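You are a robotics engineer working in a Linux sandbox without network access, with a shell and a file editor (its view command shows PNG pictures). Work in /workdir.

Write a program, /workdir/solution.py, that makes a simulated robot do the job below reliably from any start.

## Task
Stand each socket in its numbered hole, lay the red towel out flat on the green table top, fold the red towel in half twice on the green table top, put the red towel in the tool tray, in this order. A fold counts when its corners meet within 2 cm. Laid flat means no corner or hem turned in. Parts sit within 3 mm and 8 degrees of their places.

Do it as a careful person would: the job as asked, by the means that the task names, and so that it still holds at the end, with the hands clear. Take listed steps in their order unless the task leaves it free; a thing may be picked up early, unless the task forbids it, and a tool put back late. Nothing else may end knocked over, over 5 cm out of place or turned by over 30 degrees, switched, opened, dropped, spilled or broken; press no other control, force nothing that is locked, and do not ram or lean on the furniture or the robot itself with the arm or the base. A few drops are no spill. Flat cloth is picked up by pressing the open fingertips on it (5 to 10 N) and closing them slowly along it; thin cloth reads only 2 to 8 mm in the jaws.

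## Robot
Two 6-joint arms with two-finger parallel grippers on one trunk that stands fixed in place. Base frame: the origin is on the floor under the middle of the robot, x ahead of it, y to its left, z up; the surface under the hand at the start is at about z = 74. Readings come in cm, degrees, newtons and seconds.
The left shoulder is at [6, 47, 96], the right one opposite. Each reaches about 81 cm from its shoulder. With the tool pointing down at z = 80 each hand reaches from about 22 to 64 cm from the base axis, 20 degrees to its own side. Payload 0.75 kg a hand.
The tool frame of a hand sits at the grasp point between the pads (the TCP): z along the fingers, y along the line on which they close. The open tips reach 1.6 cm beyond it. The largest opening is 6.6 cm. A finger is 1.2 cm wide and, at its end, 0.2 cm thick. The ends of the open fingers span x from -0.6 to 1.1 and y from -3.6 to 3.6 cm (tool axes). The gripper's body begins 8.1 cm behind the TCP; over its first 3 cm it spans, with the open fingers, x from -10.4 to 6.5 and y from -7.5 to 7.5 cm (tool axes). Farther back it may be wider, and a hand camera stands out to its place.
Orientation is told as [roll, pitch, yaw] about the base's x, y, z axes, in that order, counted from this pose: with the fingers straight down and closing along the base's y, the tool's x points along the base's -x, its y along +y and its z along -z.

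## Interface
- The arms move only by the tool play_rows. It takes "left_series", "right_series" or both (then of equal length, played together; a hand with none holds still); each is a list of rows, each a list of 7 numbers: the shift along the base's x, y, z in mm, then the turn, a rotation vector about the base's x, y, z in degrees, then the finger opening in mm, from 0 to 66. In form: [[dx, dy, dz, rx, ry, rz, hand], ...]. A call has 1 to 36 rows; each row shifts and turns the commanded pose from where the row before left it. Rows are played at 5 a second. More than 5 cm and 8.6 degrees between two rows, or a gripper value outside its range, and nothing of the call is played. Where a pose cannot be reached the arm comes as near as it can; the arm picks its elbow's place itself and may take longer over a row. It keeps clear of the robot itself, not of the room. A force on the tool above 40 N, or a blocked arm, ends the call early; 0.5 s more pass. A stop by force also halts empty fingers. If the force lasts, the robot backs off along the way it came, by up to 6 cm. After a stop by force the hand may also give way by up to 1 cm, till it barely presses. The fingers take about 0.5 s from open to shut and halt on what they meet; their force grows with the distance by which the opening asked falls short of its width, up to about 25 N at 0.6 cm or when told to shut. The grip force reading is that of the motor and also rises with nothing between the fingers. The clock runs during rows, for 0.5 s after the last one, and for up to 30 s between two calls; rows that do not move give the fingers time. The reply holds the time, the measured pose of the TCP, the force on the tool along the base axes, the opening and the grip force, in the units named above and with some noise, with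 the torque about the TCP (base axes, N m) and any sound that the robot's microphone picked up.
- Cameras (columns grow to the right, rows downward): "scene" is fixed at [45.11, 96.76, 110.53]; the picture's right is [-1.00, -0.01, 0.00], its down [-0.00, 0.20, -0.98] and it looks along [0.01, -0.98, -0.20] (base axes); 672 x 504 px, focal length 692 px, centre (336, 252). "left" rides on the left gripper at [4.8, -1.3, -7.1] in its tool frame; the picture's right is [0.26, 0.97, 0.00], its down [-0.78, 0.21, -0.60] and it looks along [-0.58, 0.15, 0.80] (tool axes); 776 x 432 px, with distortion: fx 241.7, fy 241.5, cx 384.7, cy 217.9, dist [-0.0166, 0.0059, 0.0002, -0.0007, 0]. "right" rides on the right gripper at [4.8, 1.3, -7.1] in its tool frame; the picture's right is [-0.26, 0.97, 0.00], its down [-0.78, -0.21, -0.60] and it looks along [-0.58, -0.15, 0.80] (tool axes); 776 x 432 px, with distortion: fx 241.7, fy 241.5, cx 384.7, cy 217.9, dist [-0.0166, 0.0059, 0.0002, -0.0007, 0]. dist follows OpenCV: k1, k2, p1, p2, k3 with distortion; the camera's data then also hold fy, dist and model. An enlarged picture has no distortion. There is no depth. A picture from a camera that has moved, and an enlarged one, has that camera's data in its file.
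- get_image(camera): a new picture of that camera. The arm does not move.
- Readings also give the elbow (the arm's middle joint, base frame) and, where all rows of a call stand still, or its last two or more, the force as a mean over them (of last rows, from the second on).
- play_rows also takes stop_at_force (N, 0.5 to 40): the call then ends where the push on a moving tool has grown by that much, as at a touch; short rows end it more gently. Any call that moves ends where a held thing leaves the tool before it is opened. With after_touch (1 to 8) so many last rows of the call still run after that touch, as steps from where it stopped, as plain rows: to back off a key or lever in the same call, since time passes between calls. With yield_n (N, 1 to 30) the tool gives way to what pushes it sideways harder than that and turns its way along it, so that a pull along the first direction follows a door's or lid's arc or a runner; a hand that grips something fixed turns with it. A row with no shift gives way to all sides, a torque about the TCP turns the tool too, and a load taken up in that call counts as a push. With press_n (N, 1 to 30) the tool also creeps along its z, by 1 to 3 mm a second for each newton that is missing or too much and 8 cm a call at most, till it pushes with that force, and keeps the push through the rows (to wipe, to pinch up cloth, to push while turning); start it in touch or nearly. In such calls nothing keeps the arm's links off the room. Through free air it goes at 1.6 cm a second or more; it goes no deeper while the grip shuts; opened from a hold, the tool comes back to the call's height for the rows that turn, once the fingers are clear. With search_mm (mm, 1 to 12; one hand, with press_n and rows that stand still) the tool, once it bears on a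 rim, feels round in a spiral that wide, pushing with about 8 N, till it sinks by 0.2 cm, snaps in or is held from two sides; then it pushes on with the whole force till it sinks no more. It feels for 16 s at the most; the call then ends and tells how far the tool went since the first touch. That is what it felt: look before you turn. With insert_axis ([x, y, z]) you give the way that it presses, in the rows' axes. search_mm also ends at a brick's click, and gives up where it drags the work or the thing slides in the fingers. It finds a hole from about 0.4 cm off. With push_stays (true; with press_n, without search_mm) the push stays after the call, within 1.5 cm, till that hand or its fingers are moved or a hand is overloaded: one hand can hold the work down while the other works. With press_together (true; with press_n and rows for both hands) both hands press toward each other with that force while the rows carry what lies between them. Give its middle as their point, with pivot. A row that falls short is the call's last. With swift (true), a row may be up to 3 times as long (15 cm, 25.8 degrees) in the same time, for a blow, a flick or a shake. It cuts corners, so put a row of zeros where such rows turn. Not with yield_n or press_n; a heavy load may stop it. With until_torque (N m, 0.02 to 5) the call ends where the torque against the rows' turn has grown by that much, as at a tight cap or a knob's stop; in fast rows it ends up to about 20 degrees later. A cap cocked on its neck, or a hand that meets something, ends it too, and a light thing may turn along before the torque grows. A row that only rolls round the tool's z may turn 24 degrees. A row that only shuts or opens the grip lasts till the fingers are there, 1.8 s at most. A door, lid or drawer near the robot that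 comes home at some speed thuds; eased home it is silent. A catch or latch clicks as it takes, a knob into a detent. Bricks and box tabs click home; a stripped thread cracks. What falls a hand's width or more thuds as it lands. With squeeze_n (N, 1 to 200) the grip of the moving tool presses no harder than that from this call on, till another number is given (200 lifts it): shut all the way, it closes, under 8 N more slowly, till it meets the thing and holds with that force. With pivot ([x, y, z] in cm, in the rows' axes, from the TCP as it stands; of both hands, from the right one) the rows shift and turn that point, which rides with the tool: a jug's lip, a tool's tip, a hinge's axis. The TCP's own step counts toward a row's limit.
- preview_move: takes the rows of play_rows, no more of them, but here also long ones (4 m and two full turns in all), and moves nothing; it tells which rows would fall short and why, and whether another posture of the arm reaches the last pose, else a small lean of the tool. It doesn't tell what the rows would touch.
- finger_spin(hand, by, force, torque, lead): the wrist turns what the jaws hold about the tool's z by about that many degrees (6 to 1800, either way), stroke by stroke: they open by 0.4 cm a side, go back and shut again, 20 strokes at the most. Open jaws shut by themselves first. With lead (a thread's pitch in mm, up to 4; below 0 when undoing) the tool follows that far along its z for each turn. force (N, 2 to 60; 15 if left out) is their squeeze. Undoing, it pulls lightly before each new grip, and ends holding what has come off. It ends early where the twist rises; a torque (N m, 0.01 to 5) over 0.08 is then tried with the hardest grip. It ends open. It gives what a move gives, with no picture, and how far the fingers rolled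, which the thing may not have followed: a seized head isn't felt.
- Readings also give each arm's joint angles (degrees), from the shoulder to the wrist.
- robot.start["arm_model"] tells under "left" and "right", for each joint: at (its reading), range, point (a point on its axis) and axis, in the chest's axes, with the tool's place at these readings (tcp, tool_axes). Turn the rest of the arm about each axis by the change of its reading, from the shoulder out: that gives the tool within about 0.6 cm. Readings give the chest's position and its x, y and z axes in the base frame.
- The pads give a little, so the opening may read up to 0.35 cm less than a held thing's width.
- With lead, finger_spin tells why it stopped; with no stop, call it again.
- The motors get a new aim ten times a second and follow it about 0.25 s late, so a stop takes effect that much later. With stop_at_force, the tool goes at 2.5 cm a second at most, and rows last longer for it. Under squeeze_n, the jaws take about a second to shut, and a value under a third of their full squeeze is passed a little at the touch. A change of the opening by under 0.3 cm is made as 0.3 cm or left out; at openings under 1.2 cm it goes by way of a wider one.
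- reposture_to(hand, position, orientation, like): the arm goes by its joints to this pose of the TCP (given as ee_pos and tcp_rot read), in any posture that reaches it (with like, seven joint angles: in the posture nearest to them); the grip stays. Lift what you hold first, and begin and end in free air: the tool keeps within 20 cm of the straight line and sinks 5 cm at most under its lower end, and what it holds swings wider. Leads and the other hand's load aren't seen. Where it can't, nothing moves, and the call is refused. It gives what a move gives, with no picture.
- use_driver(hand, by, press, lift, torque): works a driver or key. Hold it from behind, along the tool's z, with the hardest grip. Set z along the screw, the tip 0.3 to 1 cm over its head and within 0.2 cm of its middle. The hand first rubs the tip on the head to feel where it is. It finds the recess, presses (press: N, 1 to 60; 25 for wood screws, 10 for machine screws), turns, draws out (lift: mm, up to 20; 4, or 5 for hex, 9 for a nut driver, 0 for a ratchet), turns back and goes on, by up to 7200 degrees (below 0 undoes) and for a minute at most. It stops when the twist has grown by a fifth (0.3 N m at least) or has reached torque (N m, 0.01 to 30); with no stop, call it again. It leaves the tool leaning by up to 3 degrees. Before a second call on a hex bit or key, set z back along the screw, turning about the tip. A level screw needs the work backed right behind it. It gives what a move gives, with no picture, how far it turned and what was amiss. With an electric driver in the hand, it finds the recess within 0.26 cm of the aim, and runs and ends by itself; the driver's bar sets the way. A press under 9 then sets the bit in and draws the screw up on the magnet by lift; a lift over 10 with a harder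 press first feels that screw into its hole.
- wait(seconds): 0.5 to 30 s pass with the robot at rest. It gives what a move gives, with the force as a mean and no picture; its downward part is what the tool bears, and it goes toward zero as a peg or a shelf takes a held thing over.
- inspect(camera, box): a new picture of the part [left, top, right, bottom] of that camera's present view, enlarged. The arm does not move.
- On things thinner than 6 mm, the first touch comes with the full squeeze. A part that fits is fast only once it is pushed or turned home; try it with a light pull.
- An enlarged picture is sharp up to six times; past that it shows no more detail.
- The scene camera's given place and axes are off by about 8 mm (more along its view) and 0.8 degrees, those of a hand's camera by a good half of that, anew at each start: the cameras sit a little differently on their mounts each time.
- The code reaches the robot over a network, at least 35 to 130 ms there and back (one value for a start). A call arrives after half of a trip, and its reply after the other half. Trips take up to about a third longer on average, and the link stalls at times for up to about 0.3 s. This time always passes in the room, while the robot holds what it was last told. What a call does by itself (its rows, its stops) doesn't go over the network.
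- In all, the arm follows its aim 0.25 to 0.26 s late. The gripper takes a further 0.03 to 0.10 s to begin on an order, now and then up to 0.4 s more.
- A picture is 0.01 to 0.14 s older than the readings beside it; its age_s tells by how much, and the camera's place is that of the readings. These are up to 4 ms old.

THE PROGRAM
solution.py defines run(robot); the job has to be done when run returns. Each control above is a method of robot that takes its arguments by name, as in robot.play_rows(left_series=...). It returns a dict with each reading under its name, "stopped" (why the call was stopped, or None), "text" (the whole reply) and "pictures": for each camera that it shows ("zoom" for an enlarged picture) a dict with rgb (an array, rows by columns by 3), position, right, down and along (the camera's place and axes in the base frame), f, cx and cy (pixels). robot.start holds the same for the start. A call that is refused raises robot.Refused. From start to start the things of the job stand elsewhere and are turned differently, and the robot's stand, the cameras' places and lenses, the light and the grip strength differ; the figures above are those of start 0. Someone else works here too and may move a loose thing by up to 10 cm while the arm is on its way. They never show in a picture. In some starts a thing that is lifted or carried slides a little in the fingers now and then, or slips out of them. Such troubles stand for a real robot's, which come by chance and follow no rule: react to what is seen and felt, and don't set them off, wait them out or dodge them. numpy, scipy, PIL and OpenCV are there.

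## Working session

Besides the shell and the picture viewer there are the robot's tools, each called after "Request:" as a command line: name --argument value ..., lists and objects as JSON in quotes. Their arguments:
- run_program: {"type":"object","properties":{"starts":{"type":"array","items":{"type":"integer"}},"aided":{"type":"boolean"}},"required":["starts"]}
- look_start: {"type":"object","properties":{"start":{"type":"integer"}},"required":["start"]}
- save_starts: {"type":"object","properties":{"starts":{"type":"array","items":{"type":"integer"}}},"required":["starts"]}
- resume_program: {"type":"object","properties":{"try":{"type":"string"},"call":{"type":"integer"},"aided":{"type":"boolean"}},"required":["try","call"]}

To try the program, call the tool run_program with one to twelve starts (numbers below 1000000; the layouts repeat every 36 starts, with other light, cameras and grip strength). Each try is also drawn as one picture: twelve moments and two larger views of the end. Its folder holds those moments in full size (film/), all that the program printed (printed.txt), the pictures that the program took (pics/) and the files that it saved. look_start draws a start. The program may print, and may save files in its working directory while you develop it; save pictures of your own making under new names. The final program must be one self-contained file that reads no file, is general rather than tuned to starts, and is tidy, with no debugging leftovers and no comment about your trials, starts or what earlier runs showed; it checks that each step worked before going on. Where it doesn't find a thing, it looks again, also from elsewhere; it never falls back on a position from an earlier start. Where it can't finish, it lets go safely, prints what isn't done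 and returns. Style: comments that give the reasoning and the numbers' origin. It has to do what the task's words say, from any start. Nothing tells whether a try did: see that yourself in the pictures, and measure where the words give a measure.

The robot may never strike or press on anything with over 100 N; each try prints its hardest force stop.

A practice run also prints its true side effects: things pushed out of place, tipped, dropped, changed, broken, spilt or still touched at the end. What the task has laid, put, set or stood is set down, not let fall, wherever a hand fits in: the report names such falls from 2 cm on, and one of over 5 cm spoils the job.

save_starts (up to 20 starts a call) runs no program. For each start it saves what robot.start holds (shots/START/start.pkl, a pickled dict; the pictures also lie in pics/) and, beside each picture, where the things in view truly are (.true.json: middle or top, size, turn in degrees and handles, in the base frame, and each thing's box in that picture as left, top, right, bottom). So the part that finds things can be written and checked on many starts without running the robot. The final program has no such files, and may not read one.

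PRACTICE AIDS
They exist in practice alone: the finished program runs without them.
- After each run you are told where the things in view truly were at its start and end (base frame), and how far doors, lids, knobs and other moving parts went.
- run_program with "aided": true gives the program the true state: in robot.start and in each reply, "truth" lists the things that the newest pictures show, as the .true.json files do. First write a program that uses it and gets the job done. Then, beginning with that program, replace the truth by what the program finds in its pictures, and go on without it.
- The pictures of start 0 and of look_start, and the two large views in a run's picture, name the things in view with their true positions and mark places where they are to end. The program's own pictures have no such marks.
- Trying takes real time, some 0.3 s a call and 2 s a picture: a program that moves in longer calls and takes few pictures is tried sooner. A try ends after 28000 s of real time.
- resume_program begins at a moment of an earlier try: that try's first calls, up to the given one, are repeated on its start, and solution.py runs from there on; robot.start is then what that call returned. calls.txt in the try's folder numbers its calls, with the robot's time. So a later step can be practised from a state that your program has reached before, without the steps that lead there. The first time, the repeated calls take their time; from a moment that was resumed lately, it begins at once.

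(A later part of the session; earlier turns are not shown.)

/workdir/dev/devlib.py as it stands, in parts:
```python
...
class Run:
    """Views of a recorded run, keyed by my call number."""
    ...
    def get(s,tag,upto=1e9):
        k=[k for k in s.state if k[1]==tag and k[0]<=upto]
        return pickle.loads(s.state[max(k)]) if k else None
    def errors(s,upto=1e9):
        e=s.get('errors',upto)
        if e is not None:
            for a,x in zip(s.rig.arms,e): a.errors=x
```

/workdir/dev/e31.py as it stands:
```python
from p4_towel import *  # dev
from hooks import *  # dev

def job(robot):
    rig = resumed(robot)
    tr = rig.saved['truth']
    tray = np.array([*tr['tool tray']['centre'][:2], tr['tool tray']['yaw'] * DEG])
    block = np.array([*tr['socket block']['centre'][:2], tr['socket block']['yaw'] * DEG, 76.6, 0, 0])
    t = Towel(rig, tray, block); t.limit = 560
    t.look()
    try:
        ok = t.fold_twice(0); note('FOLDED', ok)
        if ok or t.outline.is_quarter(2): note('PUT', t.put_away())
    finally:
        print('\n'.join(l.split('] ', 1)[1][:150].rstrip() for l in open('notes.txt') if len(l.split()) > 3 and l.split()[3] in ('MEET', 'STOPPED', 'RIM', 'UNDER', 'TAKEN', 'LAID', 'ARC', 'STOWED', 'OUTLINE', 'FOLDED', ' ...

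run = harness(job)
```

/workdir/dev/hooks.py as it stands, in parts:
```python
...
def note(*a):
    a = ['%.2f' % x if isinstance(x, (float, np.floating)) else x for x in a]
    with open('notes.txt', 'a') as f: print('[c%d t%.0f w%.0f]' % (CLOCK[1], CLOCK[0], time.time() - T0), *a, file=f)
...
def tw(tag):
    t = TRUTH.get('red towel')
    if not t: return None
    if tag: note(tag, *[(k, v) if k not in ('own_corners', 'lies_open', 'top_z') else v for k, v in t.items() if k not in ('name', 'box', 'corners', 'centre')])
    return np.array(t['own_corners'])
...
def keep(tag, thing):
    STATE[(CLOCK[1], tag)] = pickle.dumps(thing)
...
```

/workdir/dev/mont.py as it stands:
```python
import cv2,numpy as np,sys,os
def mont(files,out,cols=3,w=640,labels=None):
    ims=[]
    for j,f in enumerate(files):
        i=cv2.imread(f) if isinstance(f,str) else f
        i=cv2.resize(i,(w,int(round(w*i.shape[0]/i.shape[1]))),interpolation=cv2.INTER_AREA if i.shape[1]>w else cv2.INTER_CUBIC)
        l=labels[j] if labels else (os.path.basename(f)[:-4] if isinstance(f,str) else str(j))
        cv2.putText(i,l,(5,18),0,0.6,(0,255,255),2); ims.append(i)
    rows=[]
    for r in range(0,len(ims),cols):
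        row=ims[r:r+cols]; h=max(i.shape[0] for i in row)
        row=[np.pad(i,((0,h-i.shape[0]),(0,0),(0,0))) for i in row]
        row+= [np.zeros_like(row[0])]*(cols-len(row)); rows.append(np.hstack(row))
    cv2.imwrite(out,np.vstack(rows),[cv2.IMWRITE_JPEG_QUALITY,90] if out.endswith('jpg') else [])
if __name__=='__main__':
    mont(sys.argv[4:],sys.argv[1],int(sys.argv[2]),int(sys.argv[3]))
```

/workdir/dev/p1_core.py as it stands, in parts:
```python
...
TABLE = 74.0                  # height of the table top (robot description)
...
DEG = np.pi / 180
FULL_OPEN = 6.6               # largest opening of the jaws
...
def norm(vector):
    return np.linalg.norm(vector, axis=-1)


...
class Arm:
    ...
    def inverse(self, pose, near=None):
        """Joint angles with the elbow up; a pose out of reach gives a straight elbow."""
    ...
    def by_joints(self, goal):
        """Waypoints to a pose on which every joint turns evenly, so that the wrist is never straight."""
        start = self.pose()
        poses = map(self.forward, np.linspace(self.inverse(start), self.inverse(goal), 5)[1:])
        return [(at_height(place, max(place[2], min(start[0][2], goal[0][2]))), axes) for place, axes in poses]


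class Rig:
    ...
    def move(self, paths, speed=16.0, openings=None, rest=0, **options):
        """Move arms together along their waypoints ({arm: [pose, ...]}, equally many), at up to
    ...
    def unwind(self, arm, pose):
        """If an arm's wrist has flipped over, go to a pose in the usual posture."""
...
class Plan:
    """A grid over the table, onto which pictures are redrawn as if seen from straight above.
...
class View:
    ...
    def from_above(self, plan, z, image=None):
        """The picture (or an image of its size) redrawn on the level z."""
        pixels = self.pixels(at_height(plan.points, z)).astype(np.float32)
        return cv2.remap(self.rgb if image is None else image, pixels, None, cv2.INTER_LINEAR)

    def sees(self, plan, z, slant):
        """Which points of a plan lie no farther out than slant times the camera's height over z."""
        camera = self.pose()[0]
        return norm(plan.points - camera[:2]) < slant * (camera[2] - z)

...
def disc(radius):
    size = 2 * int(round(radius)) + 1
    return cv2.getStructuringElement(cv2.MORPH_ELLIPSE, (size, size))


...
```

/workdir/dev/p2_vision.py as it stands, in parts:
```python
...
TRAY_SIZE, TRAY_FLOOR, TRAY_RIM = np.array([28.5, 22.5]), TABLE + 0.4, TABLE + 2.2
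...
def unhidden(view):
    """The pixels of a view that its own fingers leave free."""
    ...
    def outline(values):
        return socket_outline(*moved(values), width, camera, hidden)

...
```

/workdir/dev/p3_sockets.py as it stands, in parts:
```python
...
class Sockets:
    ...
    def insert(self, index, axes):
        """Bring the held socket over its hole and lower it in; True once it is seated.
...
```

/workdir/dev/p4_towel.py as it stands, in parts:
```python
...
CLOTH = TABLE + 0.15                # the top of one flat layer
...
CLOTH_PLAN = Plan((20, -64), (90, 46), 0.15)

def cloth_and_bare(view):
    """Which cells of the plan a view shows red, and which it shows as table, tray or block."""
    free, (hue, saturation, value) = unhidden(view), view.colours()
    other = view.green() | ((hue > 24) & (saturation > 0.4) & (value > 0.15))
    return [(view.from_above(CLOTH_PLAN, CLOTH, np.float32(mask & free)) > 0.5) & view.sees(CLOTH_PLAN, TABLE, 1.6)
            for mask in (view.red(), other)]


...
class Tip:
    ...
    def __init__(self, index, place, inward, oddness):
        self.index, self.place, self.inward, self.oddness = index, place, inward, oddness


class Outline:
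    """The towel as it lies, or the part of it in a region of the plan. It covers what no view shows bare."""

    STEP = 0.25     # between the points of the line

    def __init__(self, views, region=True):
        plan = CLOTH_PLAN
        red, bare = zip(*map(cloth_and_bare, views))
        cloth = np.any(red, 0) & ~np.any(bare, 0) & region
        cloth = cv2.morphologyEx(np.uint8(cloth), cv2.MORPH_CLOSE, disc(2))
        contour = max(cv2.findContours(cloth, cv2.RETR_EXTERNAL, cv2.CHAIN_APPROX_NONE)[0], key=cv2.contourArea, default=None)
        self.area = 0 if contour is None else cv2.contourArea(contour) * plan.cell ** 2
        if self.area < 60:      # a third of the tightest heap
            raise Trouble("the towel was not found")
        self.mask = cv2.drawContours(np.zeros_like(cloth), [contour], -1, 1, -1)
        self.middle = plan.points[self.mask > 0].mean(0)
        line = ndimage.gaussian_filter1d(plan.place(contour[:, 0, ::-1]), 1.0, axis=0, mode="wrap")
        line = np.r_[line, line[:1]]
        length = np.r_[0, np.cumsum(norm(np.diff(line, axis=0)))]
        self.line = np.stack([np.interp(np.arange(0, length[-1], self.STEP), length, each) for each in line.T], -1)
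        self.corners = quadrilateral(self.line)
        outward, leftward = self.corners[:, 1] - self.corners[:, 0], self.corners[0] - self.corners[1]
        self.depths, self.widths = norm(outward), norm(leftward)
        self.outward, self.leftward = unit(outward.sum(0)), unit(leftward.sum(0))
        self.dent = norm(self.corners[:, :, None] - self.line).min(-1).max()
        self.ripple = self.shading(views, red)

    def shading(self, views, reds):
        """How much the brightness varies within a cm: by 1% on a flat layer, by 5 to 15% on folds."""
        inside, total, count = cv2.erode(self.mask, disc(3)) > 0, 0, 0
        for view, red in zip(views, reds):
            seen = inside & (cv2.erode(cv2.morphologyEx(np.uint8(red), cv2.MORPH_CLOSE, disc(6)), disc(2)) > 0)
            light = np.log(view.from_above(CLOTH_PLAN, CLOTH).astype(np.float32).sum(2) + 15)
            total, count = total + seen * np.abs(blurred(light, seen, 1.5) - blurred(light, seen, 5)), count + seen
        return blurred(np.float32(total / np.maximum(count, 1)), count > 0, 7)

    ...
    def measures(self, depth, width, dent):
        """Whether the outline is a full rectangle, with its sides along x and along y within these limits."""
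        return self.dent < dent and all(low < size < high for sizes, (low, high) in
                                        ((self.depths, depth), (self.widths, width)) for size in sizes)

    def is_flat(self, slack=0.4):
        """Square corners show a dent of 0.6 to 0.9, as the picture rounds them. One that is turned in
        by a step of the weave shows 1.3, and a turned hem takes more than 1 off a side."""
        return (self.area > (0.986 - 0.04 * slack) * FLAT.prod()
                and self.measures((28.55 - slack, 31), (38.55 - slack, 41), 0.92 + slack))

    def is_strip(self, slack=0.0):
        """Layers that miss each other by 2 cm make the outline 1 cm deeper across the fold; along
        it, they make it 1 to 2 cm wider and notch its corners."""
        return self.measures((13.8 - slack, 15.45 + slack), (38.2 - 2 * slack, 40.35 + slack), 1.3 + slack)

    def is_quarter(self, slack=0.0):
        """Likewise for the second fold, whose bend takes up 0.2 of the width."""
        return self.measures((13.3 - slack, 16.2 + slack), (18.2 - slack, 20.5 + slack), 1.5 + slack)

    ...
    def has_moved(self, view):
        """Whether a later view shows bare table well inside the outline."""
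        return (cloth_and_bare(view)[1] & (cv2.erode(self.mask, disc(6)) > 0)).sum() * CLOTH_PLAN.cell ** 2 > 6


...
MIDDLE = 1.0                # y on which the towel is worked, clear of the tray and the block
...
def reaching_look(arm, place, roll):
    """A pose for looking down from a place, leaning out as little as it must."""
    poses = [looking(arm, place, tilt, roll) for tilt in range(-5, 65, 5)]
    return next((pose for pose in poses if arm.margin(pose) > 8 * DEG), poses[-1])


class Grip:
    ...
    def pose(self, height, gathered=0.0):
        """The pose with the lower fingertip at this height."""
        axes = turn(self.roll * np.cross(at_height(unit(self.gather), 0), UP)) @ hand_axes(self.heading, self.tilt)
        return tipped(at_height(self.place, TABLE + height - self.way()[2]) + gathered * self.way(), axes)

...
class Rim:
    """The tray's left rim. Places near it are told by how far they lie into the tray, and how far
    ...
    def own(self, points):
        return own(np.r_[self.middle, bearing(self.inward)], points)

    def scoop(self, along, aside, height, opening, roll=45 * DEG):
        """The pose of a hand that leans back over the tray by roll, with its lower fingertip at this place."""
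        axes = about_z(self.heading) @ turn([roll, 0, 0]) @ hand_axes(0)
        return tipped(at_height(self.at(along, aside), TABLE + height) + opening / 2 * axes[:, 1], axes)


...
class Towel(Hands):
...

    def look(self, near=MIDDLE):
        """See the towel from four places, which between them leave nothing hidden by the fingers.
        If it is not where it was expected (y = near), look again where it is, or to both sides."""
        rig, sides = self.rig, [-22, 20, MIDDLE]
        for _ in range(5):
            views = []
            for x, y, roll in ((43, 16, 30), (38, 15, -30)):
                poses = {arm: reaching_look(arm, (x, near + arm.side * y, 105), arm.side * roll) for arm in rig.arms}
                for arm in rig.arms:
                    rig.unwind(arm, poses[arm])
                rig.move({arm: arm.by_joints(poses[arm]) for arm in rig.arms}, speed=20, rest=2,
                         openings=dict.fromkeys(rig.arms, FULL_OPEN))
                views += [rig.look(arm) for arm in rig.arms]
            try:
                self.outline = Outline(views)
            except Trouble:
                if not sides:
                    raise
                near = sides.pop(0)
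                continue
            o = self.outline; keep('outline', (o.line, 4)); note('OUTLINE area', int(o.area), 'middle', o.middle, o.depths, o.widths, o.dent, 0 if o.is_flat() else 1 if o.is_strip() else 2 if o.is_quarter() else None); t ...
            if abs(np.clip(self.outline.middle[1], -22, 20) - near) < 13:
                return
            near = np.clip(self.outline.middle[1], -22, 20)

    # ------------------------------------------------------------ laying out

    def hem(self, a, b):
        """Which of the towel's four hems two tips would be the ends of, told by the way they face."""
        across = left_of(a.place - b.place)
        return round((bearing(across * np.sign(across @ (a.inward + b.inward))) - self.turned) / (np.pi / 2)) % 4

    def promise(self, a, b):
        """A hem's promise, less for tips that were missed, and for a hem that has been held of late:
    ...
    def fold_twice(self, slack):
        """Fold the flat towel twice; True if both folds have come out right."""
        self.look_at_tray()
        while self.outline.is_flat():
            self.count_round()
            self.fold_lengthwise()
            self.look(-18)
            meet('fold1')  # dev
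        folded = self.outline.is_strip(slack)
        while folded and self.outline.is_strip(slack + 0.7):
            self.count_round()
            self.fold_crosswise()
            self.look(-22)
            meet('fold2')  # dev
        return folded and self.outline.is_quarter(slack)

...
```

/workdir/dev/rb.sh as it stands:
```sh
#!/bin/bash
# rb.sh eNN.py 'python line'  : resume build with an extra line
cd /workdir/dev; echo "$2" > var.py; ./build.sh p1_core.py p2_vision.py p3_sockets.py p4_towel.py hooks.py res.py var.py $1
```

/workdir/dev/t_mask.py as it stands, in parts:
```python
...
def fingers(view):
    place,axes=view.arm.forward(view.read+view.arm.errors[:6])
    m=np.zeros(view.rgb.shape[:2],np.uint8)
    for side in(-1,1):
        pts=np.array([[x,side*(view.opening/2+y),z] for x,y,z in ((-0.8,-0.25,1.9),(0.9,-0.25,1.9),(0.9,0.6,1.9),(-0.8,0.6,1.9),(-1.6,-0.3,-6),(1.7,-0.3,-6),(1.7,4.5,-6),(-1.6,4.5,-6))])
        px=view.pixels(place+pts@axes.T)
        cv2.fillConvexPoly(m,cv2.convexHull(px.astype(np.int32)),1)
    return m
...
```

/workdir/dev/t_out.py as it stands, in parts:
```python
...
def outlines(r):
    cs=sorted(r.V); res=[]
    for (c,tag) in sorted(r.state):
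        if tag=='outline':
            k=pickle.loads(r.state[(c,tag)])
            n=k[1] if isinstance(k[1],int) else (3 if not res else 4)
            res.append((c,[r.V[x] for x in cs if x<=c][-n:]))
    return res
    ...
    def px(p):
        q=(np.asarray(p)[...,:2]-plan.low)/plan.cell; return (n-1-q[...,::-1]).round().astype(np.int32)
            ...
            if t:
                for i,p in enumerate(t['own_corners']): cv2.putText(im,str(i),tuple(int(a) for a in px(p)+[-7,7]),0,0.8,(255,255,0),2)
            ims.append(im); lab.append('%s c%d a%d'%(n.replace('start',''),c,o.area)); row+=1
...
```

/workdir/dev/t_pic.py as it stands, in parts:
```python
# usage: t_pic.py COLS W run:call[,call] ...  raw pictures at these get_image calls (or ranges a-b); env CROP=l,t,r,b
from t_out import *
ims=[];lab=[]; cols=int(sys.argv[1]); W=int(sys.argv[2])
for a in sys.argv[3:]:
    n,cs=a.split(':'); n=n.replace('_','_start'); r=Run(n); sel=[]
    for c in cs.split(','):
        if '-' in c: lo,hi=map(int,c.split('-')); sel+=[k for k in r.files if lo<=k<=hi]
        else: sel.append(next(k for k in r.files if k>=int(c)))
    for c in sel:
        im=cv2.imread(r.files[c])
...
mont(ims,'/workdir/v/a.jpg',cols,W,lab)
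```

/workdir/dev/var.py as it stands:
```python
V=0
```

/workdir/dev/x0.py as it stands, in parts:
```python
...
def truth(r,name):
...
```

View /workdir/v/a.jpg

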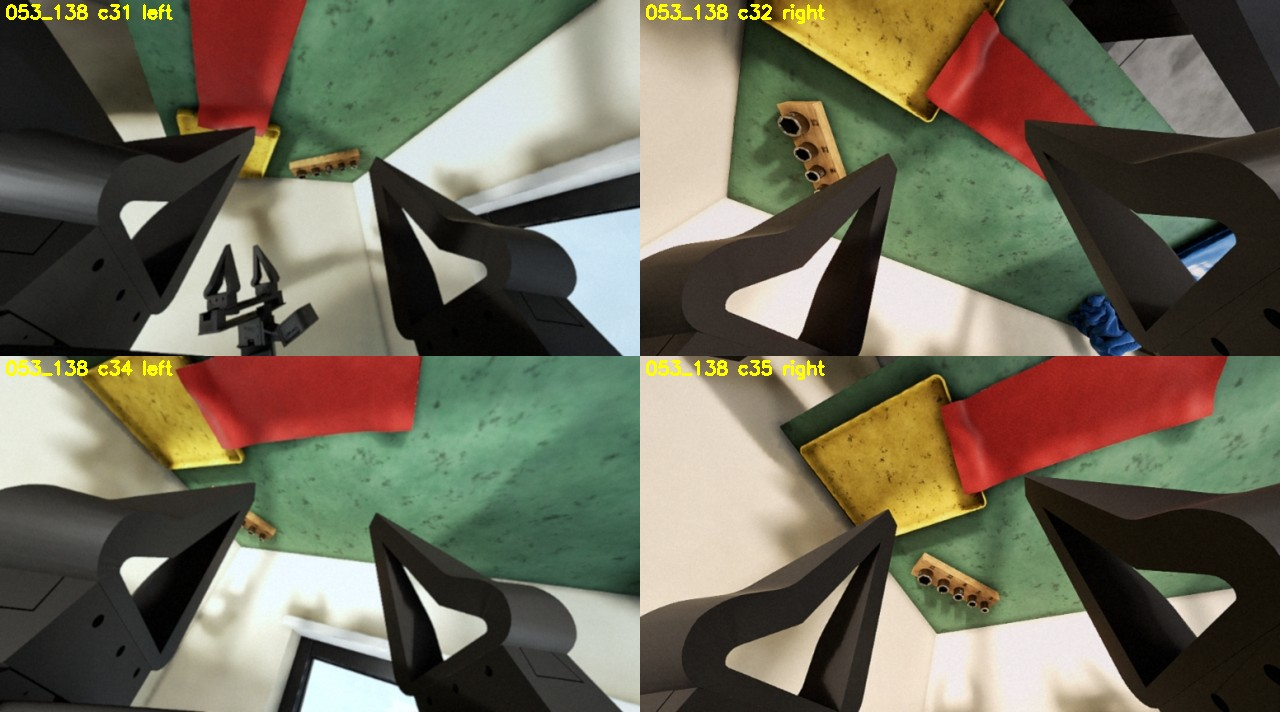

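```bash
cd /workdir/dev && cat t_cov.py; grep -n "def looking" -A14 p*.py | head -40; grep -n "def unhidden" -A16 p2_vision.py; grep -n "def tray_views" -A16 p3_sockets.py
```

```text
from devlib import *
from p4_towel import *
import copy
r=Run('011_start17'); rig=r.rig
for a in rig.arms: a.errors=np.zeros(12)
base={a:[v for v in r.V.values() if v.arm is a][0] for a in rig.arms}
free={a:unhidden(base[a]).astype(np.float32) for a in rig.arms}
plan=Plan((28,-30),(70,30),1.5)
def cov(a,stop,plan=plan):
    v=copy.copy(base[a]); pose=looking(a,*stop)
    if a.margin(pose)<4*DEG: return None
    v.read=a.inverse(pose)
    return (v.from_above(plan,TABLE,free[a])>0.99)&v.sees(plan,TABLE,1.1)
rng=np.random.default_rng(0); C=[]
for i in range(6000):
    st=((int(rng.integers(28,62)),int(rng.integers(14,30)),int(rng.choice([100,103,106]))),int(rng.integers(-4,8)*5),int(rng.integers(-4,5)*15))
    c=cov(rig.left,st)
    if c is not None: C.append((st,c))
M=np.array([c.astype(np.int8)+c[:,::-1] for _,c in C]); print(len(C))
best=[]
for i in np.argsort(-M.reshape(len(M),-1).sum(1))[:1500]:
    S=M+M[i]; sc=((S>=1)*2.+(S>=2)+0.3*(S>=3)).mean((1,2)); j=sc.argmax(); best.append((sc[j],i,j))
for sc,i,j in sorted(best)[::-1][:6]:
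    S=M[i]+M[j]; print(round(sc,3),C[i][0],C[j][0],[(S>=k).mean().round(3) for k in (1,2,3,4)])
p3_sockets.py:6:def looking(arm, place, tilt=0, roll=0):
p3_sockets.py-7-    """A pose that leans out from the shoulder by tilt and is rolled about the fingers (degrees).
p3_sockets.py-8-    The camera looks 36 degrees ahead of the fingers, so at a tilt of -25 it sees almost straight down."""
p3_sockets.py-9-    place = np.array(place, float)
p3_sockets.py-10-    return place, hand_axes(arm.radial(place), tilt * DEG) @ about_z(roll * DEG)
p3_sockets.py-11-
p3_sockets.py-12-
p3_sockets.py-13-def survey(rig):
p3_sockets.py-14-    """Look over the table with both hands and calibrate them; gives the right hand's views.
p3_sockets.py-15-    The poses differ in reach, tilt and roll, so that the error of every joint shows."""
p3_sockets.py-16-    tour = [(((38, 14, 95), -20, 0), ((45, -46, 95), -25, 0)),
p3_sockets.py-17-            (((50, 18, 90), 15, 50), ((38, -44, 93), -15, -30)),
p3_sockets.py-18-            (((42, 22, 88), -15, -50), ((55, -47, 95), -20, 0)),
p3_sockets.py-19-            (((55, 22, 87), 20, 0), ((66, -44, 90), 20, 25)),
p3_sockets.py-20-            (((46, 20, 90), 0, 0), ((52, -24, 90), 15, -55)),
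--
p3_sockets_028.py:6:def looking(arm, place, tilt=0, roll=0):
p3_sockets_028.py-7-    """A pose that leans out from the shoulder by tilt and is rolled about the fingers (degrees).
p3_sockets_028.py-8-    The camera looks 36 degrees ahead of the fingers, so at a tilt of -25 it sees almost straight down."""
p3_sockets_028.py-9-    place = np.array(place, float)
p3_sockets_028.py-10-    return place, hand_axes(arm.radial(place), tilt * DEG) @ about_z(roll * DEG)
p3_sockets_028.py-11-
p3_sockets_028.py-12-
p3_sockets_028.py-13-def survey(rig):
p3_sockets_028.py-14-    """Look over the table with both hands and calibrate them; gives the right hand's views.
p3_sockets_028.py-15-    The poses differ in reach, tilt and roll, so that the error of every joint shows."""
p3_sockets_028.py-16-    tour = [(((38, 14, 95), -20, 0), ((45, -46, 95), -25, 0)),
p3_sockets_028.py-17-            (((50, 18, 90), 15, 50), ((38, -44, 93), -15, -30)),
p3_sockets_028.py-18-            (((42, 22, 88), -15, -50), ((55, -47, 95), -20, 0)),
p3_sockets_028.py-19-            (((55, 22, 87), 20, 0), ((66, -44, 90), 20, 25)),
p3_sockets_028.py-20-            (((46, 20, 90), 0, 0), ((52, -24, 90), 15, -55)),
--
p3_sockets_036.py:6:def looking(arm, place, tilt=0, roll=0):
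p3_sockets_036.py-7-    """A pose that leans out from the shoulder by tilt and is rolled about the fingers (degrees).
p3_sockets_036.py-8-    The camera looks 36 degrees ahead of the fingers, so at a tilt of -25 it sees almost straight down."""
p3_sockets_036.py-9-    place = np.array(place, float)
p3_sockets_036.py-10-    return place, hand_axes(arm.radial(place), tilt * DEG) @ about_z(roll * DEG)
p3_sockets_036.py-11-
p3_sockets_036.py-12-
p3_sockets_036.py-13-def survey(rig):
96:def unhidden(view):
97-    """The pixels of a view that its own fingers leave free."""
98-    place, axes = view.arm.forward(view.read + view.arm.errors[:6])
99-    camera, camera_axes = view.pose()
100-    free = np.ones(view.rgb.shape[:2], np.uint8)
101-    for side in (-1, 1):
102-        points = place + ((FINGER + [0, view.opening / 2, 0]) * [1, side, 1]) @ axes.T
103-        # The fingers begin beside the lens; what lies there is drawn as if a cm in front of it.
104-        points += np.outer(np.maximum(1 - (points - camera) @ camera_axes[:, 2], 0), camera_axes[:, 2])
105-        cv2.fillConvexPoly(free, cv2.convexHull(view.pixels(points).astype(np.int32)), 0)
106-    return free > 0
107-
108-
109-def smooth_colours(view):
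110-    return cv2.GaussianBlur((view.rgb * view.arm.balance / 255).astype(np.float32), (0, 0), 0.6)
111-
112-
51:def tray_views(rig, tray):
52-    """Three views of where the tray was last seen, or else of the table's right end."""
53-    middle = np.array([42, rig.wall + 17]) if tray is None else tray[:2]
54-    rig.jaws({rig.right: [FULL_OPEN]})
55-    return look_from(rig, [(at_height(middle + shift, 93), tilt, roll)
56-                           for shift, tilt, roll in (((6, 2), -25, 0), ((-2, 4), -15, -25), ((9, -3), -20, 20))])
57-
58-
59-# ---------------------------------------------------------------------------- the sockets
60-
61-TILTS = np.array([15, 20, 25, 30, 35, 40]) * DEG     # beyond 40 the camera comes down on the sockets
62-HEADINGS = np.arange(-90, 91, 10) * DEG
63-# The fingers cross a socket's axis 0.6 below its top and end 0.8 beyond it. That leaves them
64-# half a cm over the block when the socket is home.
65-GRIP_HEIGHT = SOCKET_HEIGHT - 0.6
66-JAW_PLAY = 2.6              # the jaws come down this much wider than a socket
67-CARRY_HEIGHT = 81.2         # of a carried socket's foot: the arm may sag by 1.8, and sockets reach to 78.8
```

```bash
cd /workdir/dev && cat > t_cov2.py <<'E'
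from devlib import *
from p4_towel import *
import copy
r=Run('053_start138'); rig=r.rig
base={a:[v for v in r.V.values() if v.arm is a][-1] for a in rig.arms}
free={a:unhidden(base[a]).astype(np.float32) for a in rig.arms}
plan=Plan((26,-44),(60,14),2.0)
def cov(a,pose):
    v=copy.copy(base[a]); v.read=a.inverse(pose)-a.errors[:6]
    return (v.from_above(plan,TABLE,free[a])>0.99)&v.sees(plan,TABLE,1.6)
for yl,yr in ((-2,-34),(6,-26),(10,-22),(12,-30)):
    S=0
    for x,d,roll in ((43,0,30),(38,-1,-30)):
        for a,y in ((rig.left,yl+d),(rig.right,yr-d)):
            S=S+cov(a,reaching_look(a,(x,y,105),a.side*roll))
    print(yl,yr)
    for row in S[::-2]: print(''.join(map(str,row[::-1])))
E
python3 t_cov2.py
```

```text
-2 -34
11122222333333333333444433333
22221112233333333333444444444
12222222224433333333444444444
12222222223333444444444333333
11112222222333334444444333333
00000000122233334444444333333
00000000000001333344444433322
00000000000112222223333311112
00000000011111222222211111111
6 -26
23333333333333333333333333332
33333333333332233333333333322
33333333333322233333333333332
33333333333332233333333333333
23333333333444443343444333322
22333333333333333333333332222
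11233333333343333333333222222
00001222223344333333322222222
00000111122222211111111222222
10 -22
33333333332333333333333332221
33333333322233333333333332222
33333333222223333333333332222
33333332222223333333333333222
33333344443333333333233211111
33333333322333333332222111111
33333333332333333333322222221
12222333344333333332222222111
00112222333322222211111111111
12 -30
33333333322222222333333333332
33333333222222222233333333333
33222332222222222233333333333
33333322223333333333333333333
33333333332222333333333333332
22333332222222233333322222211
22222222122223333333333332111
22222222211222223333332211111
11111222232222222222110111111
```

```bash
cd /workdir/dev && grep -n "Outline(\|cloth_and_bare" p[1-5]_[a-z]*[a-z].py t_out.py && python3 - <<'E'
s=open('p4_towel.py').read()
def rep(a,b):
    global s
    assert s.count(a)==1,(s.count(a),a); s=s.replace(a,b)
rep('''def cloth_and_bare(view):
    """Which cells of the plan a view shows red, and which it shows as table, tray or block."""''','''def cloth_and_bare(view, level):
    """Which cells of the plan a view shows red at this level, and which as table, tray or block."""''')
rep("view.from_above(CLOTH_PLAN, CLOTH, np.float32(mask & free))","view.from_above(CLOTH_PLAN, level, np.float32(mask & free))")
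rep('''"""The towel as it lies, or the part of it in a region of the plan. It covers what no view shows bare."""''','''"""The towel as it lies at a level (one z, or one for each cell). It covers what no view shows bare."""''')
rep('''    def __init__(self, views, region=True):
        plan = CLOTH_PLAN
        red, bare = zip(*map(cloth_and_bare, views))
        cloth = np.any(red, 0) & ~np.any(bare, 0) & region
        cloth = cv2.morphologyEx(np.uint8(cloth), cv2.MORPH_CLOSE, disc(2))''','''    def __init__(self, views, level=CLOTH):
        plan, self.level = CLOTH_PLAN, level
        red, bare = zip(*[cloth_and_bare(view, level) for view in views])
        cloth = cv2.morphologyEx(np.uint8(np.any(red, 0) & ~np.any(bare, 0)), cv2.MORPH_CLOSE, disc(2))''')
rep("view.from_above(CLOTH_PLAN, CLOTH).astype","view.from_above(CLOTH_PLAN, self.level).astype")
rep("(cloth_and_bare(view)[1] &","(cloth_and_bare(view, self.level)[1] &")
rep('''    def scoop(self, along''','''    def draped(self):
        """The level of cloth that leans on the rim, for each cell of the plan: it rises over the last 6 cm."""
        return np.interp(self.own(CLOTH_PLAN.points)[..., :1], [-6, -0.5], [CLOTH + 0.15, TRAY_RIM + 0.4])

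    def scoop(self, along''')
a=s.index("    def look(self, near=MIDDLE):"); b=s.index("    # ------------------------------------------------------------ laying out")
s=s[:a]+'''    def views(self, near, apart):
        """Views from four places either side of y = near, which between them leave nothing hidden by the fingers."""
        rig, views = self.rig, []
        for x, y, roll in ((43, apart, 30), (38, apart - 1, -30)):
            poses = {arm: reaching_look(arm, (x, near + arm.side * y, 105), arm.side * roll) for arm in rig.arms}
            for arm in rig.arms:
                rig.unwind(arm, poses[arm])
            rig.move({arm: arm.by_joints(poses[arm]) for arm in rig.arms}, speed=20, rest=2,
                     openings=dict.fromkeys(rig.arms, FULL_OPEN))
            views += [rig.look(arm) for arm in rig.arms]
        return views

    def look(self, near=MIDDLE):
        """See the towel. If it is not where it was expected (y = near), look again where it is, or to both sides."""
        sides = [-22, 20, MIDDLE]
        for _ in range(5):
            try:
                self.outline = Outline(self.views(near, 16))
            except Trouble:
                if not sides:
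                    raise
                near = sides.pop(0)
                continue
            o = self.outline; keep('outline', (o.line, 4)); note('OUTLINE area', int(o.area), 'middle', o.middle, o.depths, o.widths, o.dent, 0 if o.is_flat() else 1 if o.is_strip() else 2 if o.is_quarter() else None); tw('seen')  # dev
            if abs(np.clip(self.outline.middle[1], -22, 20) - near) < 13:
                return
            near = np.clip(self.outline.middle[1], -22, 20)

    def look_at_rim(self):
        """See the towel where it is folded, between the table's middle and the tray."""
        try:
            self.outline = Outline(self.views(-9, 21), Rim(self.tray).draped())
        except Trouble:
            self.look()
        o = self.outline; keep('outline', (o.line, 4)); note('OUTLINE area', int(o.area), 'middle', o.middle, o.depths, o.widths, o.dent, 0 if o.is_flat() else 1 if o.is_strip() else 2 if o.is_quarter() else None, 'over', Rim(self.tray).own(o.corners[1]).ravel()); tw('seen')  # dev

'''+s[b:]
s=s.replace("self.look(-18)","self.look_at_rim()").replace("self.look(-22)","self.look_at_rim()")
rep("return self.measures((13.8 - slack, 15.45 + slack), (38.2 - 2 * slack, 40.35 + slack), 1.3 + slack)","return self.measures((13.8 - slack, 15.6 + slack), (37.4 - 2 * slack, 40.0 + slack), 1.3 + slack)")
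open('p4_towel.py','w').write(s)
E
grep -n "^def own" -A8 p2_vision.py; ./rb.sh e31.py 'V=0'
```

```text
p4_towel.py:11:def cloth_and_bare(view):
p4_towel.py:54:        red, bare = zip(*map(cloth_and_bare, views))
p4_towel.py:147:        return (cloth_and_bare(view)[1] & (cv2.erode(self.mask, disc(6)) > 0)).sum() * CLOTH_PLAN.cell ** 2 > 6
p4_towel.py:504:                self.outline = Outline(views)
p4_towel.py:761:            return Outline(views)
t_out.py:32:            o=Outline(views); im,px=top(views,o.middle)
25:def own(pose, points):
26-    """The reverse of placed()."""
27-    return (np.asarray(points)[..., :2] - pose[:2]) @ about_z(pose[2])[:2, :2]
28-
29-
30-def beyond(pose, size, points):
31-    """How far points lie outside a rectangle; below zero inside it."""
32-    return (np.abs(own(pose, points)) - size / 2).max(-1)
33-
2421 lines
```

Request:
resume_program --try "042_start138" --call 222 --aided true

```text
start 138: the program ran to its end; ended at 360 s after 35 calls; force stops 0; side effects: none; picture: runs/054_start138/film.png
truly, at the start (base frame, cm): socket block middle [73.4, -47.4, 75.3], turned -149.0 degrees; thirteen millimetre socket middle [45.6, -54.9, 76.3], turned -89.0 degrees; seventeen millimetre socket middle [34.9, -39.5, 76.3], turned -89.0 degrees; nineteen millimetre socket middle [40.5, -47.5, 76.3], turned -89.0 degrees; twenty-two millimetre socket middle [35.1, -55.0, 76.3], turned -89.0 degrees; twenty-seven millimetre socket middle [45.4, -39.9, 76.3], turned -89.0 degrees; red towel middle [49.6, -17.1, 75.7], its own corners [[45.0, -16.1, 74.1], [45.7, -28.9, 77.6], [56.9, -27.4, 74.1], [55.6, -3.6, 74.1]], 30% lying open; green table top top [60.0, 7.7, 74.0], turned 90.0 degrees; tray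 top [40.5, -48.0, 74.4], turned -89.0 degrees; tool tray middle [40.5, -48.0, 75.1], turned -89.0 degrees
truly, at the end (base frame, cm): socket block middle [71.2, -47.6, 75.3], turned -145.0 degrees; thirteen millimetre socket middle [79.6, -42.7, 76.9], turned -25.0 degrees; seventeen millimetre socket middle [76.2, -45.1, 76.9], turned -37.0 degrees; nineteen millimetre socket middle [72.6, -47.6, 76.9], turned -139.0 degrees; twenty-two millimetre socket middle [68.7, -50.3, 76.9], turned -28.0 degrees; twenty-seven millimetre socket middle [64.4, -53.3, 76.9], turned -69.0 degrees; red towel middle [40.6, -17.3, 74.5], its own corners [[33.0, -35.7, 76.8], [33.4, -35.7, 76.1], [34.5, 2.7, 74.1], [34.1, 2.4, 74.1]], 51% lying open; green table top top [60.0, 7.7, 74.0], turned 90.0 degrees; tray top [40.5, -48.0, 74.4], turned -89.0 degrees; tool tray middle [40.5, -48.0, 75.1], turned -89.0 degrees
OUTLINE area 1148 middle [44.21  3.34] [29.26 29.05] [39.21 39.67] 0.82 0
OUTLINE area 568 middle [ 40.43 -16.85] [14.8  15.07] [39.3  37.32] 0.95 None over [ 2.96 -7.52  1.39  7.46]
MEET fold1 a [-0.4  0. ] [-0.4 -0.3] b [ -1.1 -38.1] [ -1.1 -38.4] max 38.43 z [76.8 76.1 74.1 74.1]
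FOLDED False
calls 35 t 360.3 wall 195
```

```bash
cd /workdir/dev && cat t_out.py | head -28; cat > t_rim.py <<'E'
# usage: t_rim.py COLS run:call ... top views with the draped level
from t_out import *
ims=[];lab=[]; cols=int(sys.argv[1])
for a in sys.argv[2:]:
    n,cs=a.split(':'); n=n.replace('_','_start'); r=Run(n); O=outlines(r)
    if '-' in cs: lo,hi=map(int,cs.split('-')); sel=[x for x in O if lo<=x[0]<=hi]
    else: sel=[next(x for x in O if x[0]>=int(c)) for c in cs.split(',')]
    for c,views in sel:
        T=r.truth[c]; tr=T['tool tray']; rim=Rim(np.array([*tr['centre'][:2],tr['yaw']*DEG])); lev=rim.draped()
        o=Outline(views,lev); P=CLOTH_PLAN
        for v in (views if os.environ.get('EACH') else [None]):
            if v is None:
                acc=0;w=0
                for u in views:
                    m=(u.from_above(P,lev,np.float32(unhidden(u)))>.99)/norm(P.points-u.pose()[0][:2]).clip(10)**4; acc=acc+m[...,None]*u.from_above(P,lev); w=w+m[...,None]
                im=(acc/(w+1e-12)).astype(np.uint8)
            else: im=v.from_above(P,lev)
            k=2; im=cv2.resize(im[:,:,::-1],None,fx=k,fy=k); px=lambda p:np.int32((np.asarray(p)[...,:2]-P.low)/P.cell*k)[...,::-1].copy()
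            cv2.polylines(im,[px(o.line)],True,(255,255,255),1); cv2.polylines(im,[px(o.corners.reshape(4,2)[[0,1,3,2]])],True,(255,0,0),1)
            for i,p in enumerate(T['red towel']['own_corners']): cv2.circle(im,tuple(int(a) for a in px(p)),2,(255,255,0),-1)
            lo_=px((rim.middle[0]-14,-44)); hi_=px((rim.middle[0]+14,8)); ims.append(im[lo_[1]:hi_[1],lo_[0]:hi_[0]][::-1,::-1].copy()); lab.append('%s c%d'%(n.replace('start',''),c))
mont(ims,'/workdir/v/a.jpg',cols,min(700,1400//cols),lab)
E
EACH=1 python3 t_rim.py 2 054_138:35
```

```text
from devlib import *
from p4_towel import *
from mont import mont
import sys
def outlines(r):
    cs=sorted(r.V); res=[]
    for (c,tag) in sorted(r.state):
        if tag=='outline':
            k=pickle.loads(r.state[(c,tag)])
            n=k[1] if isinstance(k[1],int) else (3 if not res else 4)
            res.append((c,[r.V[x] for x in cs if x<=c][-n:]))
    return res
def top(views,centre,rad=27,z=74.2,cell=0.1):
    plan=Plan.around(centre,rad,cell); acc=0; W=0
    for v in views:
        cam=v.pose()[0]
        w=v.from_above(plan,z,np.float32(unhidden(v)))*np.exp(-(norm(plan.points-cam[:2])/(cam[2]-z))**2*6)+1e-30
        w=w.astype(np.float64)**4
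        acc=acc+v.from_above(plan,z).astype(float)*v.arm.balance*w[...,None]; W=W+w
    im=np.clip(acc/W[...,None],0,255).astype(np.uint8)[::-1,::-1,::-1].copy()
    n=im.shape[0]
    def px(p):
        q=(np.asarray(p)[...,:2]-plan.low)/plan.cell; return (n-1-q[...,::-1]).round().astype(np.int32)
    return im,px
if __name__=='__main__':
    ims=[];lab=[]
    names=sorted(os.path.basename(p) for a in sys.argv[2:] for p in glob.glob('/workdir/runs/'+a))
    cols=int(sys.argv[1])
```

View /workdir/v/a.jpg

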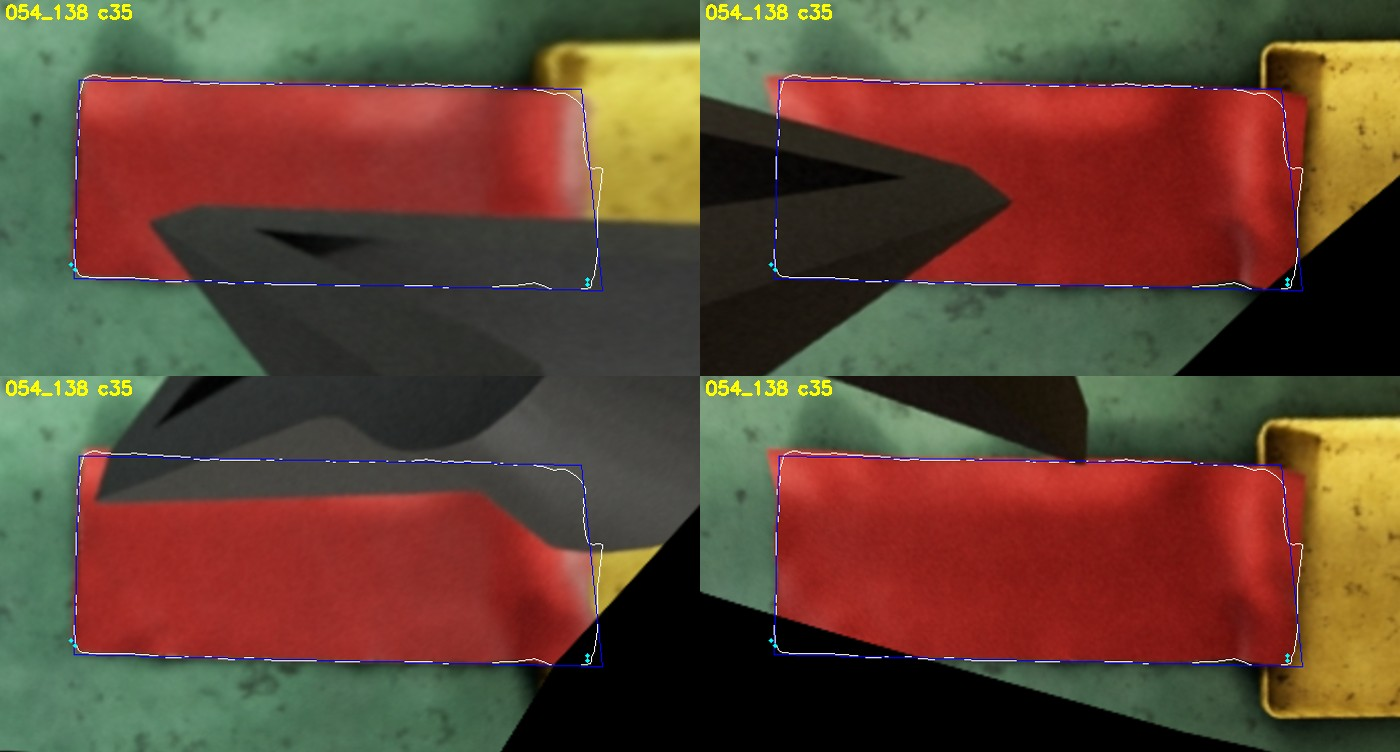

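```bash
cd /workdir/dev && python3 - <<'E'
s=open('p4_towel.py').read()
def rep(a,b):
    global s
    assert s.count(a)==1,(s.count(a),a); s=s.replace(a,b)
rep('''    return [(view.from_above(CLOTH_PLAN, level, np.float32(mask & free)) > 0.5) & view.sees(CLOTH_PLAN, TABLE, 1.6)
            for mask in (view.red(), other)]''','''    # The height of raised cloth is uncertain by a cm, so only steep views count there.
    seen = view.sees(CLOTH_PLAN, TABLE, np.where(np.squeeze(level) > TABLE + 1, 0.7, 1.6))
    return [(view.from_above(CLOTH_PLAN, level, np.float32(mask & free)) > 0.5) & seen for mask in (view.red(), other)]''')
open('p4_towel.py','w').write(s)
E
python3 - <<'E'
import sys; sys.path.insert(0,'/workdir/dev')
import os; os.chdir('/workdir/dev')
from t_out import *
r=Run('054_start138'); c,views=outlines(r)[-1]; rim=Rim(np.array([40.1,-48.1,1.57])); o=Outline(views,rim.draped()); print(o.depths,o.widths,o.dent,rim.own(o.corners[1]),[v.pose()[0] for v in views])
E
sed -i 's/t.fold_twice(0)/t.fold_twice(0.6)/' e31.py; ./rb.sh e31.py 'V=0'
```

```text
[14.847666 14.924311] [38.64622  39.240044] 0.775848726222824 [[ 2.30848065 -7.49569261]
 [ 3.28377765  7.39671704]] [array([ 40.61960163,  16.65479496, 113.31929018]), array([ 39.96997855, -32.70154181, 112.60323141]), array([ 32.85526901,  10.89217386, 113.4893414 ]), array([ 33.89915693, -27.34588262, 112.40610739])]
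2422 lines
```

Request:
resume_program --try "042_start138" --call 222 --aided true

```text
start 138: the program ran to its end; ended at 430 s after 74 calls; force stops 0; side effects: none; picture: runs/055_start138/film.png
truly, at the start (base frame, cm): socket block middle [73.4, -47.4, 75.3], turned -149.0 degrees; thirteen millimetre socket middle [45.6, -54.9, 76.3], turned -89.0 degrees; seventeen millimetre socket middle [34.9, -39.5, 76.3], turned -89.0 degrees; nineteen millimetre socket middle [40.5, -47.5, 76.3], turned -89.0 degrees; twenty-two millimetre socket middle [35.1, -55.0, 76.3], turned -89.0 degrees; twenty-seven millimetre socket middle [45.4, -39.9, 76.3], turned -89.0 degrees; red towel middle [49.6, -17.1, 75.7], its own corners [[45.0, -16.1, 74.1], [45.7, -28.9, 77.6], [56.9, -27.4, 74.1], [55.6, -3.6, 74.1]], 30% lying open; green table top top [60.0, 7.7, 74.0], turned 90.0 degrees; tray top [40.5, -48.0, 74.4], turned -89.0 degrees; tool tray middle [40.5, -48.0, 75.1], turned -89.0 degrees
truly, at the end (base frame, cm): socket block middle [71.2, -47.6, 75.3], turned -145.0 degrees; thirteen millimetre socket middle [79.6, -42.7, 76.9], turned -25.0 degrees; seventeen millimetre socket middle [76.2, -45.1, 76.9], turned -37.0 degrees; nineteen millimetre socket middle [72.6, -47.6, 76.9], turned -139.0 degrees; twenty-two millimetre socket middle [68.7, -50.3, 76.9], turned -28.0 degrees; twenty-seven millimetre socket middle [64.4, -53.3, 76.9], turned -69.0 degrees; red towel middle [39.9, -48.7, 74.8], its own corners [[33.3, -58.0, 75.0], [33.5, -58.3, 74.7], [33.7, -58.2, 74.6], [33.5, -58.0, 74.5]], 27% lying open; green table top top [60.0, 7.7, 74.0], turned 90.0 degrees; tray top [40.6, -49.5, 74.4], turned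 -90.0 degrees; tool tray middle [40.6, -49.5, 75.1], turned -90.0 degrees; folded blue t-shirt middle [45.9, 60.3, 76.9], turned -89.0 degrees; folded blue t-shirt middle [47.6, 60.8, 74.9], turned -91.0 degrees
OUTLINE area 1149 middle [44.23  3.35] [29.35 29.05] [39.3 39.5] 0.65 0
OUTLINE area 576 middle [ 40.37 -16.97] [14.99 14.8 ] [38.87 38.93] 0.71 1 over [ 2.38 -7.56  2.92  7.24]
MEET fold1 a [-0.3  0. ] [-0.6 -0.4] b [ -0.9 -38.1] [ -1.2 -38.5] max 38.53 z [76.9 76.2 74.1 74.1]
RIM over 2.65 aside -0.16
UNDER [-0.9  -0.02] 78.08
TAKEN [ 0.67 -0.16] 76.54 0.24 31.70
LAID [-33.41  -0.46] 75.70 -33.92
ARC [ 1.56 -0.1 ] 76.96 1.52
OUTLINE area 288 middle [ 40.25 -27.06] [15.09 15.18] [19.12 18.87] 0.55 2 over [ 2.7  -7.45  2.7   7.73]
MEET fold2 a [-0.3 -0.2] [-0.1  0.2] b [-0.7 -0.4] [-0.5  0. ] max 0.82 z [77.6 76.7 76.6 76.5]
FOLDED True
RIM over 2.70 aside 0.14
UNDER [-0.87  0.28] 78.05
TAKEN [0.4  0.11] 76.60 0.38 31.40
STOWED [ 40.23 -55.15  75.41] 0.38 3.58
MEET stow a [-0.2  0.3] [-0.2  0.2] b [-0.2  0. ] [-0.2 -0.1] max 0.45 z [75.  74.7 74.6 74.5]
OUTLINE area 302 middle [ 39.75 -48.64] [15.07 14.8 ] [20.44 20.31] 0.53 beyond -2.75 2
PUT True
calls 74 t 429.8 wall 473
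```

```bash
cd /workdir/dev && python3 - <<'E'
from devlib import *
r=Run('055_start138'); last=None
for c in sorted(r.truth):
    t=r.truth[c].get('tool tray')
    if t and (t['centre'],t['yaw'])!=last: last=(t['centre'],t['yaw']); print(c,r.log[c][0],last)
E
grep -n "" ../runs/055_start138/notes.txt | sed -n 16,50p | cut -c1-170; python3 t_pic.py 3 520 055_138:36-62
```

```text
8 play_rows ([40.5, -48.0, 75.1], -89.0)
65 play_rows ([40.6, -49.5, 75.1], -90.0)
16:[c35 t359 w212] RIM over 2.65 aside -0.16
17:[c39 t367 w227] UNDER [-0.9  -0.02] 78.08
18:[c40 t367 w228] under 78.00 [[33.2, -35.0, 77.8], [33.7, -35.4, 77.1], [34.5, 2.8, 74.1], [33.9, 2.4, 74.1]] 0.50
19:[c41 t369 w238] TAKEN [ 0.67 -0.16] 76.54 0.24 31.70
20:[c42 t369 w240] taken 77.80 [[33.4, -35.4, 76.9], [33.7, -35.5, 76.1], [34.5, 2.8, 74.1], [33.9, 2.4, 74.1]] 0.50
21:[c43 t376 w273] hanging 116.80 [[34.2, -44.9, 116.1], [34.6, -45.2, 115.1], [34.0, -41.7, 76.6], [34.4, -41.2, 77.0]] 0.07
22:[c45 t384 w308] LAID [-33.41  -0.46] 75.70 -33.92
23:[c45 t384 w308] laid 77.40 [[33.3, 1.5, 76.6], [33.4, 1.1, 76.4], [34.2, -36.1, 75.9], [34.1, -36.1, 75.8]] 0.48
24:[c47 t387 w323] top 91.00 [[33.6, -17.7, 90.3], [33.9, -18.1, 89.1], [34.1, -35.4, 77.0], [34.0, -35.3, 76.8]] 0.29
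25:[c49 t392 w346] ARC [ 1.56 -0.1 ] 76.96 1.52
26:[c49 t392 w346] down 78.20 [[33.5, -36.3, 77.0], [33.7, -35.7, 76.4], [34.2, -35.7, 76.1], [34.0, -35.5, 76.1]] 0.26
27:[c51 t396 w358] left 77.60 [[33.3, -35.8, 77.6], [33.6, -35.6, 76.7], [34.1, -35.6, 76.6], [34.0, -35.4, 76.5]] 0.26
28:[c57 t403 w372] OUTLINE area 288 middle [ 40.25 -27.06] [15.09 15.18] [19.12 18.87] 0.55 2 over [ 2.7  -7.45  2.7   7.73]
29:[c57 t403 w372] seen 77.60 [[33.3, -35.8, 77.6], [33.6, -35.6, 76.7], [34.1, -35.6, 76.6], [34.0, -35.4, 76.5]] 0.26
30:[c57 t403 w372] MEET fold2 a [-0.3 -0.2] [-0.1  0.2] b [-0.7 -0.4] [-0.5  0. ] max 0.82 z [77.6 76.7 76.6 76.5]
31:[c57 t403 w372] FOLDED True
32:[c57 t403 w372] RIM over 2.70 aside 0.14
33:[c61 t411 w386] UNDER [-0.87  0.28] 78.05
34:[c62 t411 w388] under 78.20 [[33.3, -35.7, 77.6], [33.6, -35.6, 76.9], [34.2, -35.5, 76.7], [34.0, -35.4, 76.6]] 0.26
35:[c63 t413 w399] TAKEN [0.4  0.11] 76.60 0.38 31.40
36:[c64 t413 w400] taken 78.50 [[33.2, -35.3, 78.0], [33.4, -35.3, 77.4], [34.0, -35.2, 77.2], [33.8, -35.0, 77.0]] 0.25
37:[c65 t417 w430] STOWED [ 40.23 -55.15  75.41] 0.38 3.58
38:[c65 t417 w430] down 78.80 [[34.4, -53.6, 78.8], [35.0, -56.0, 78.8], [35.3, -57.4, 77.1], [34.7, -57.4, 77.1]] 0.25
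39:[c67 t421 w455] left 76.20 [[33.3, -58.0, 75.0], [33.5, -58.3, 74.7], [33.7, -58.2, 74.6], [33.5, -58.0, 74.5]] 0.27
40:[c74 t430 w472] find_tray [ 40.1  -49.9    1.57] 0.78
41:[c74 t430 w473] MEET stow a [-0.2  0.3] [-0.2  0.2] b [-0.2  0. ] [-0.2 -0.1] max 0.45 z [75.  74.7 74.6 74.5]
42:[c74 t430 w473] OUTLINE area 302 middle [ 39.75 -48.64] [15.07 14.8 ] [20.44 20.31] 0.53 beyond -2.75 2
43:[c74 t430 w473] PUT True
```

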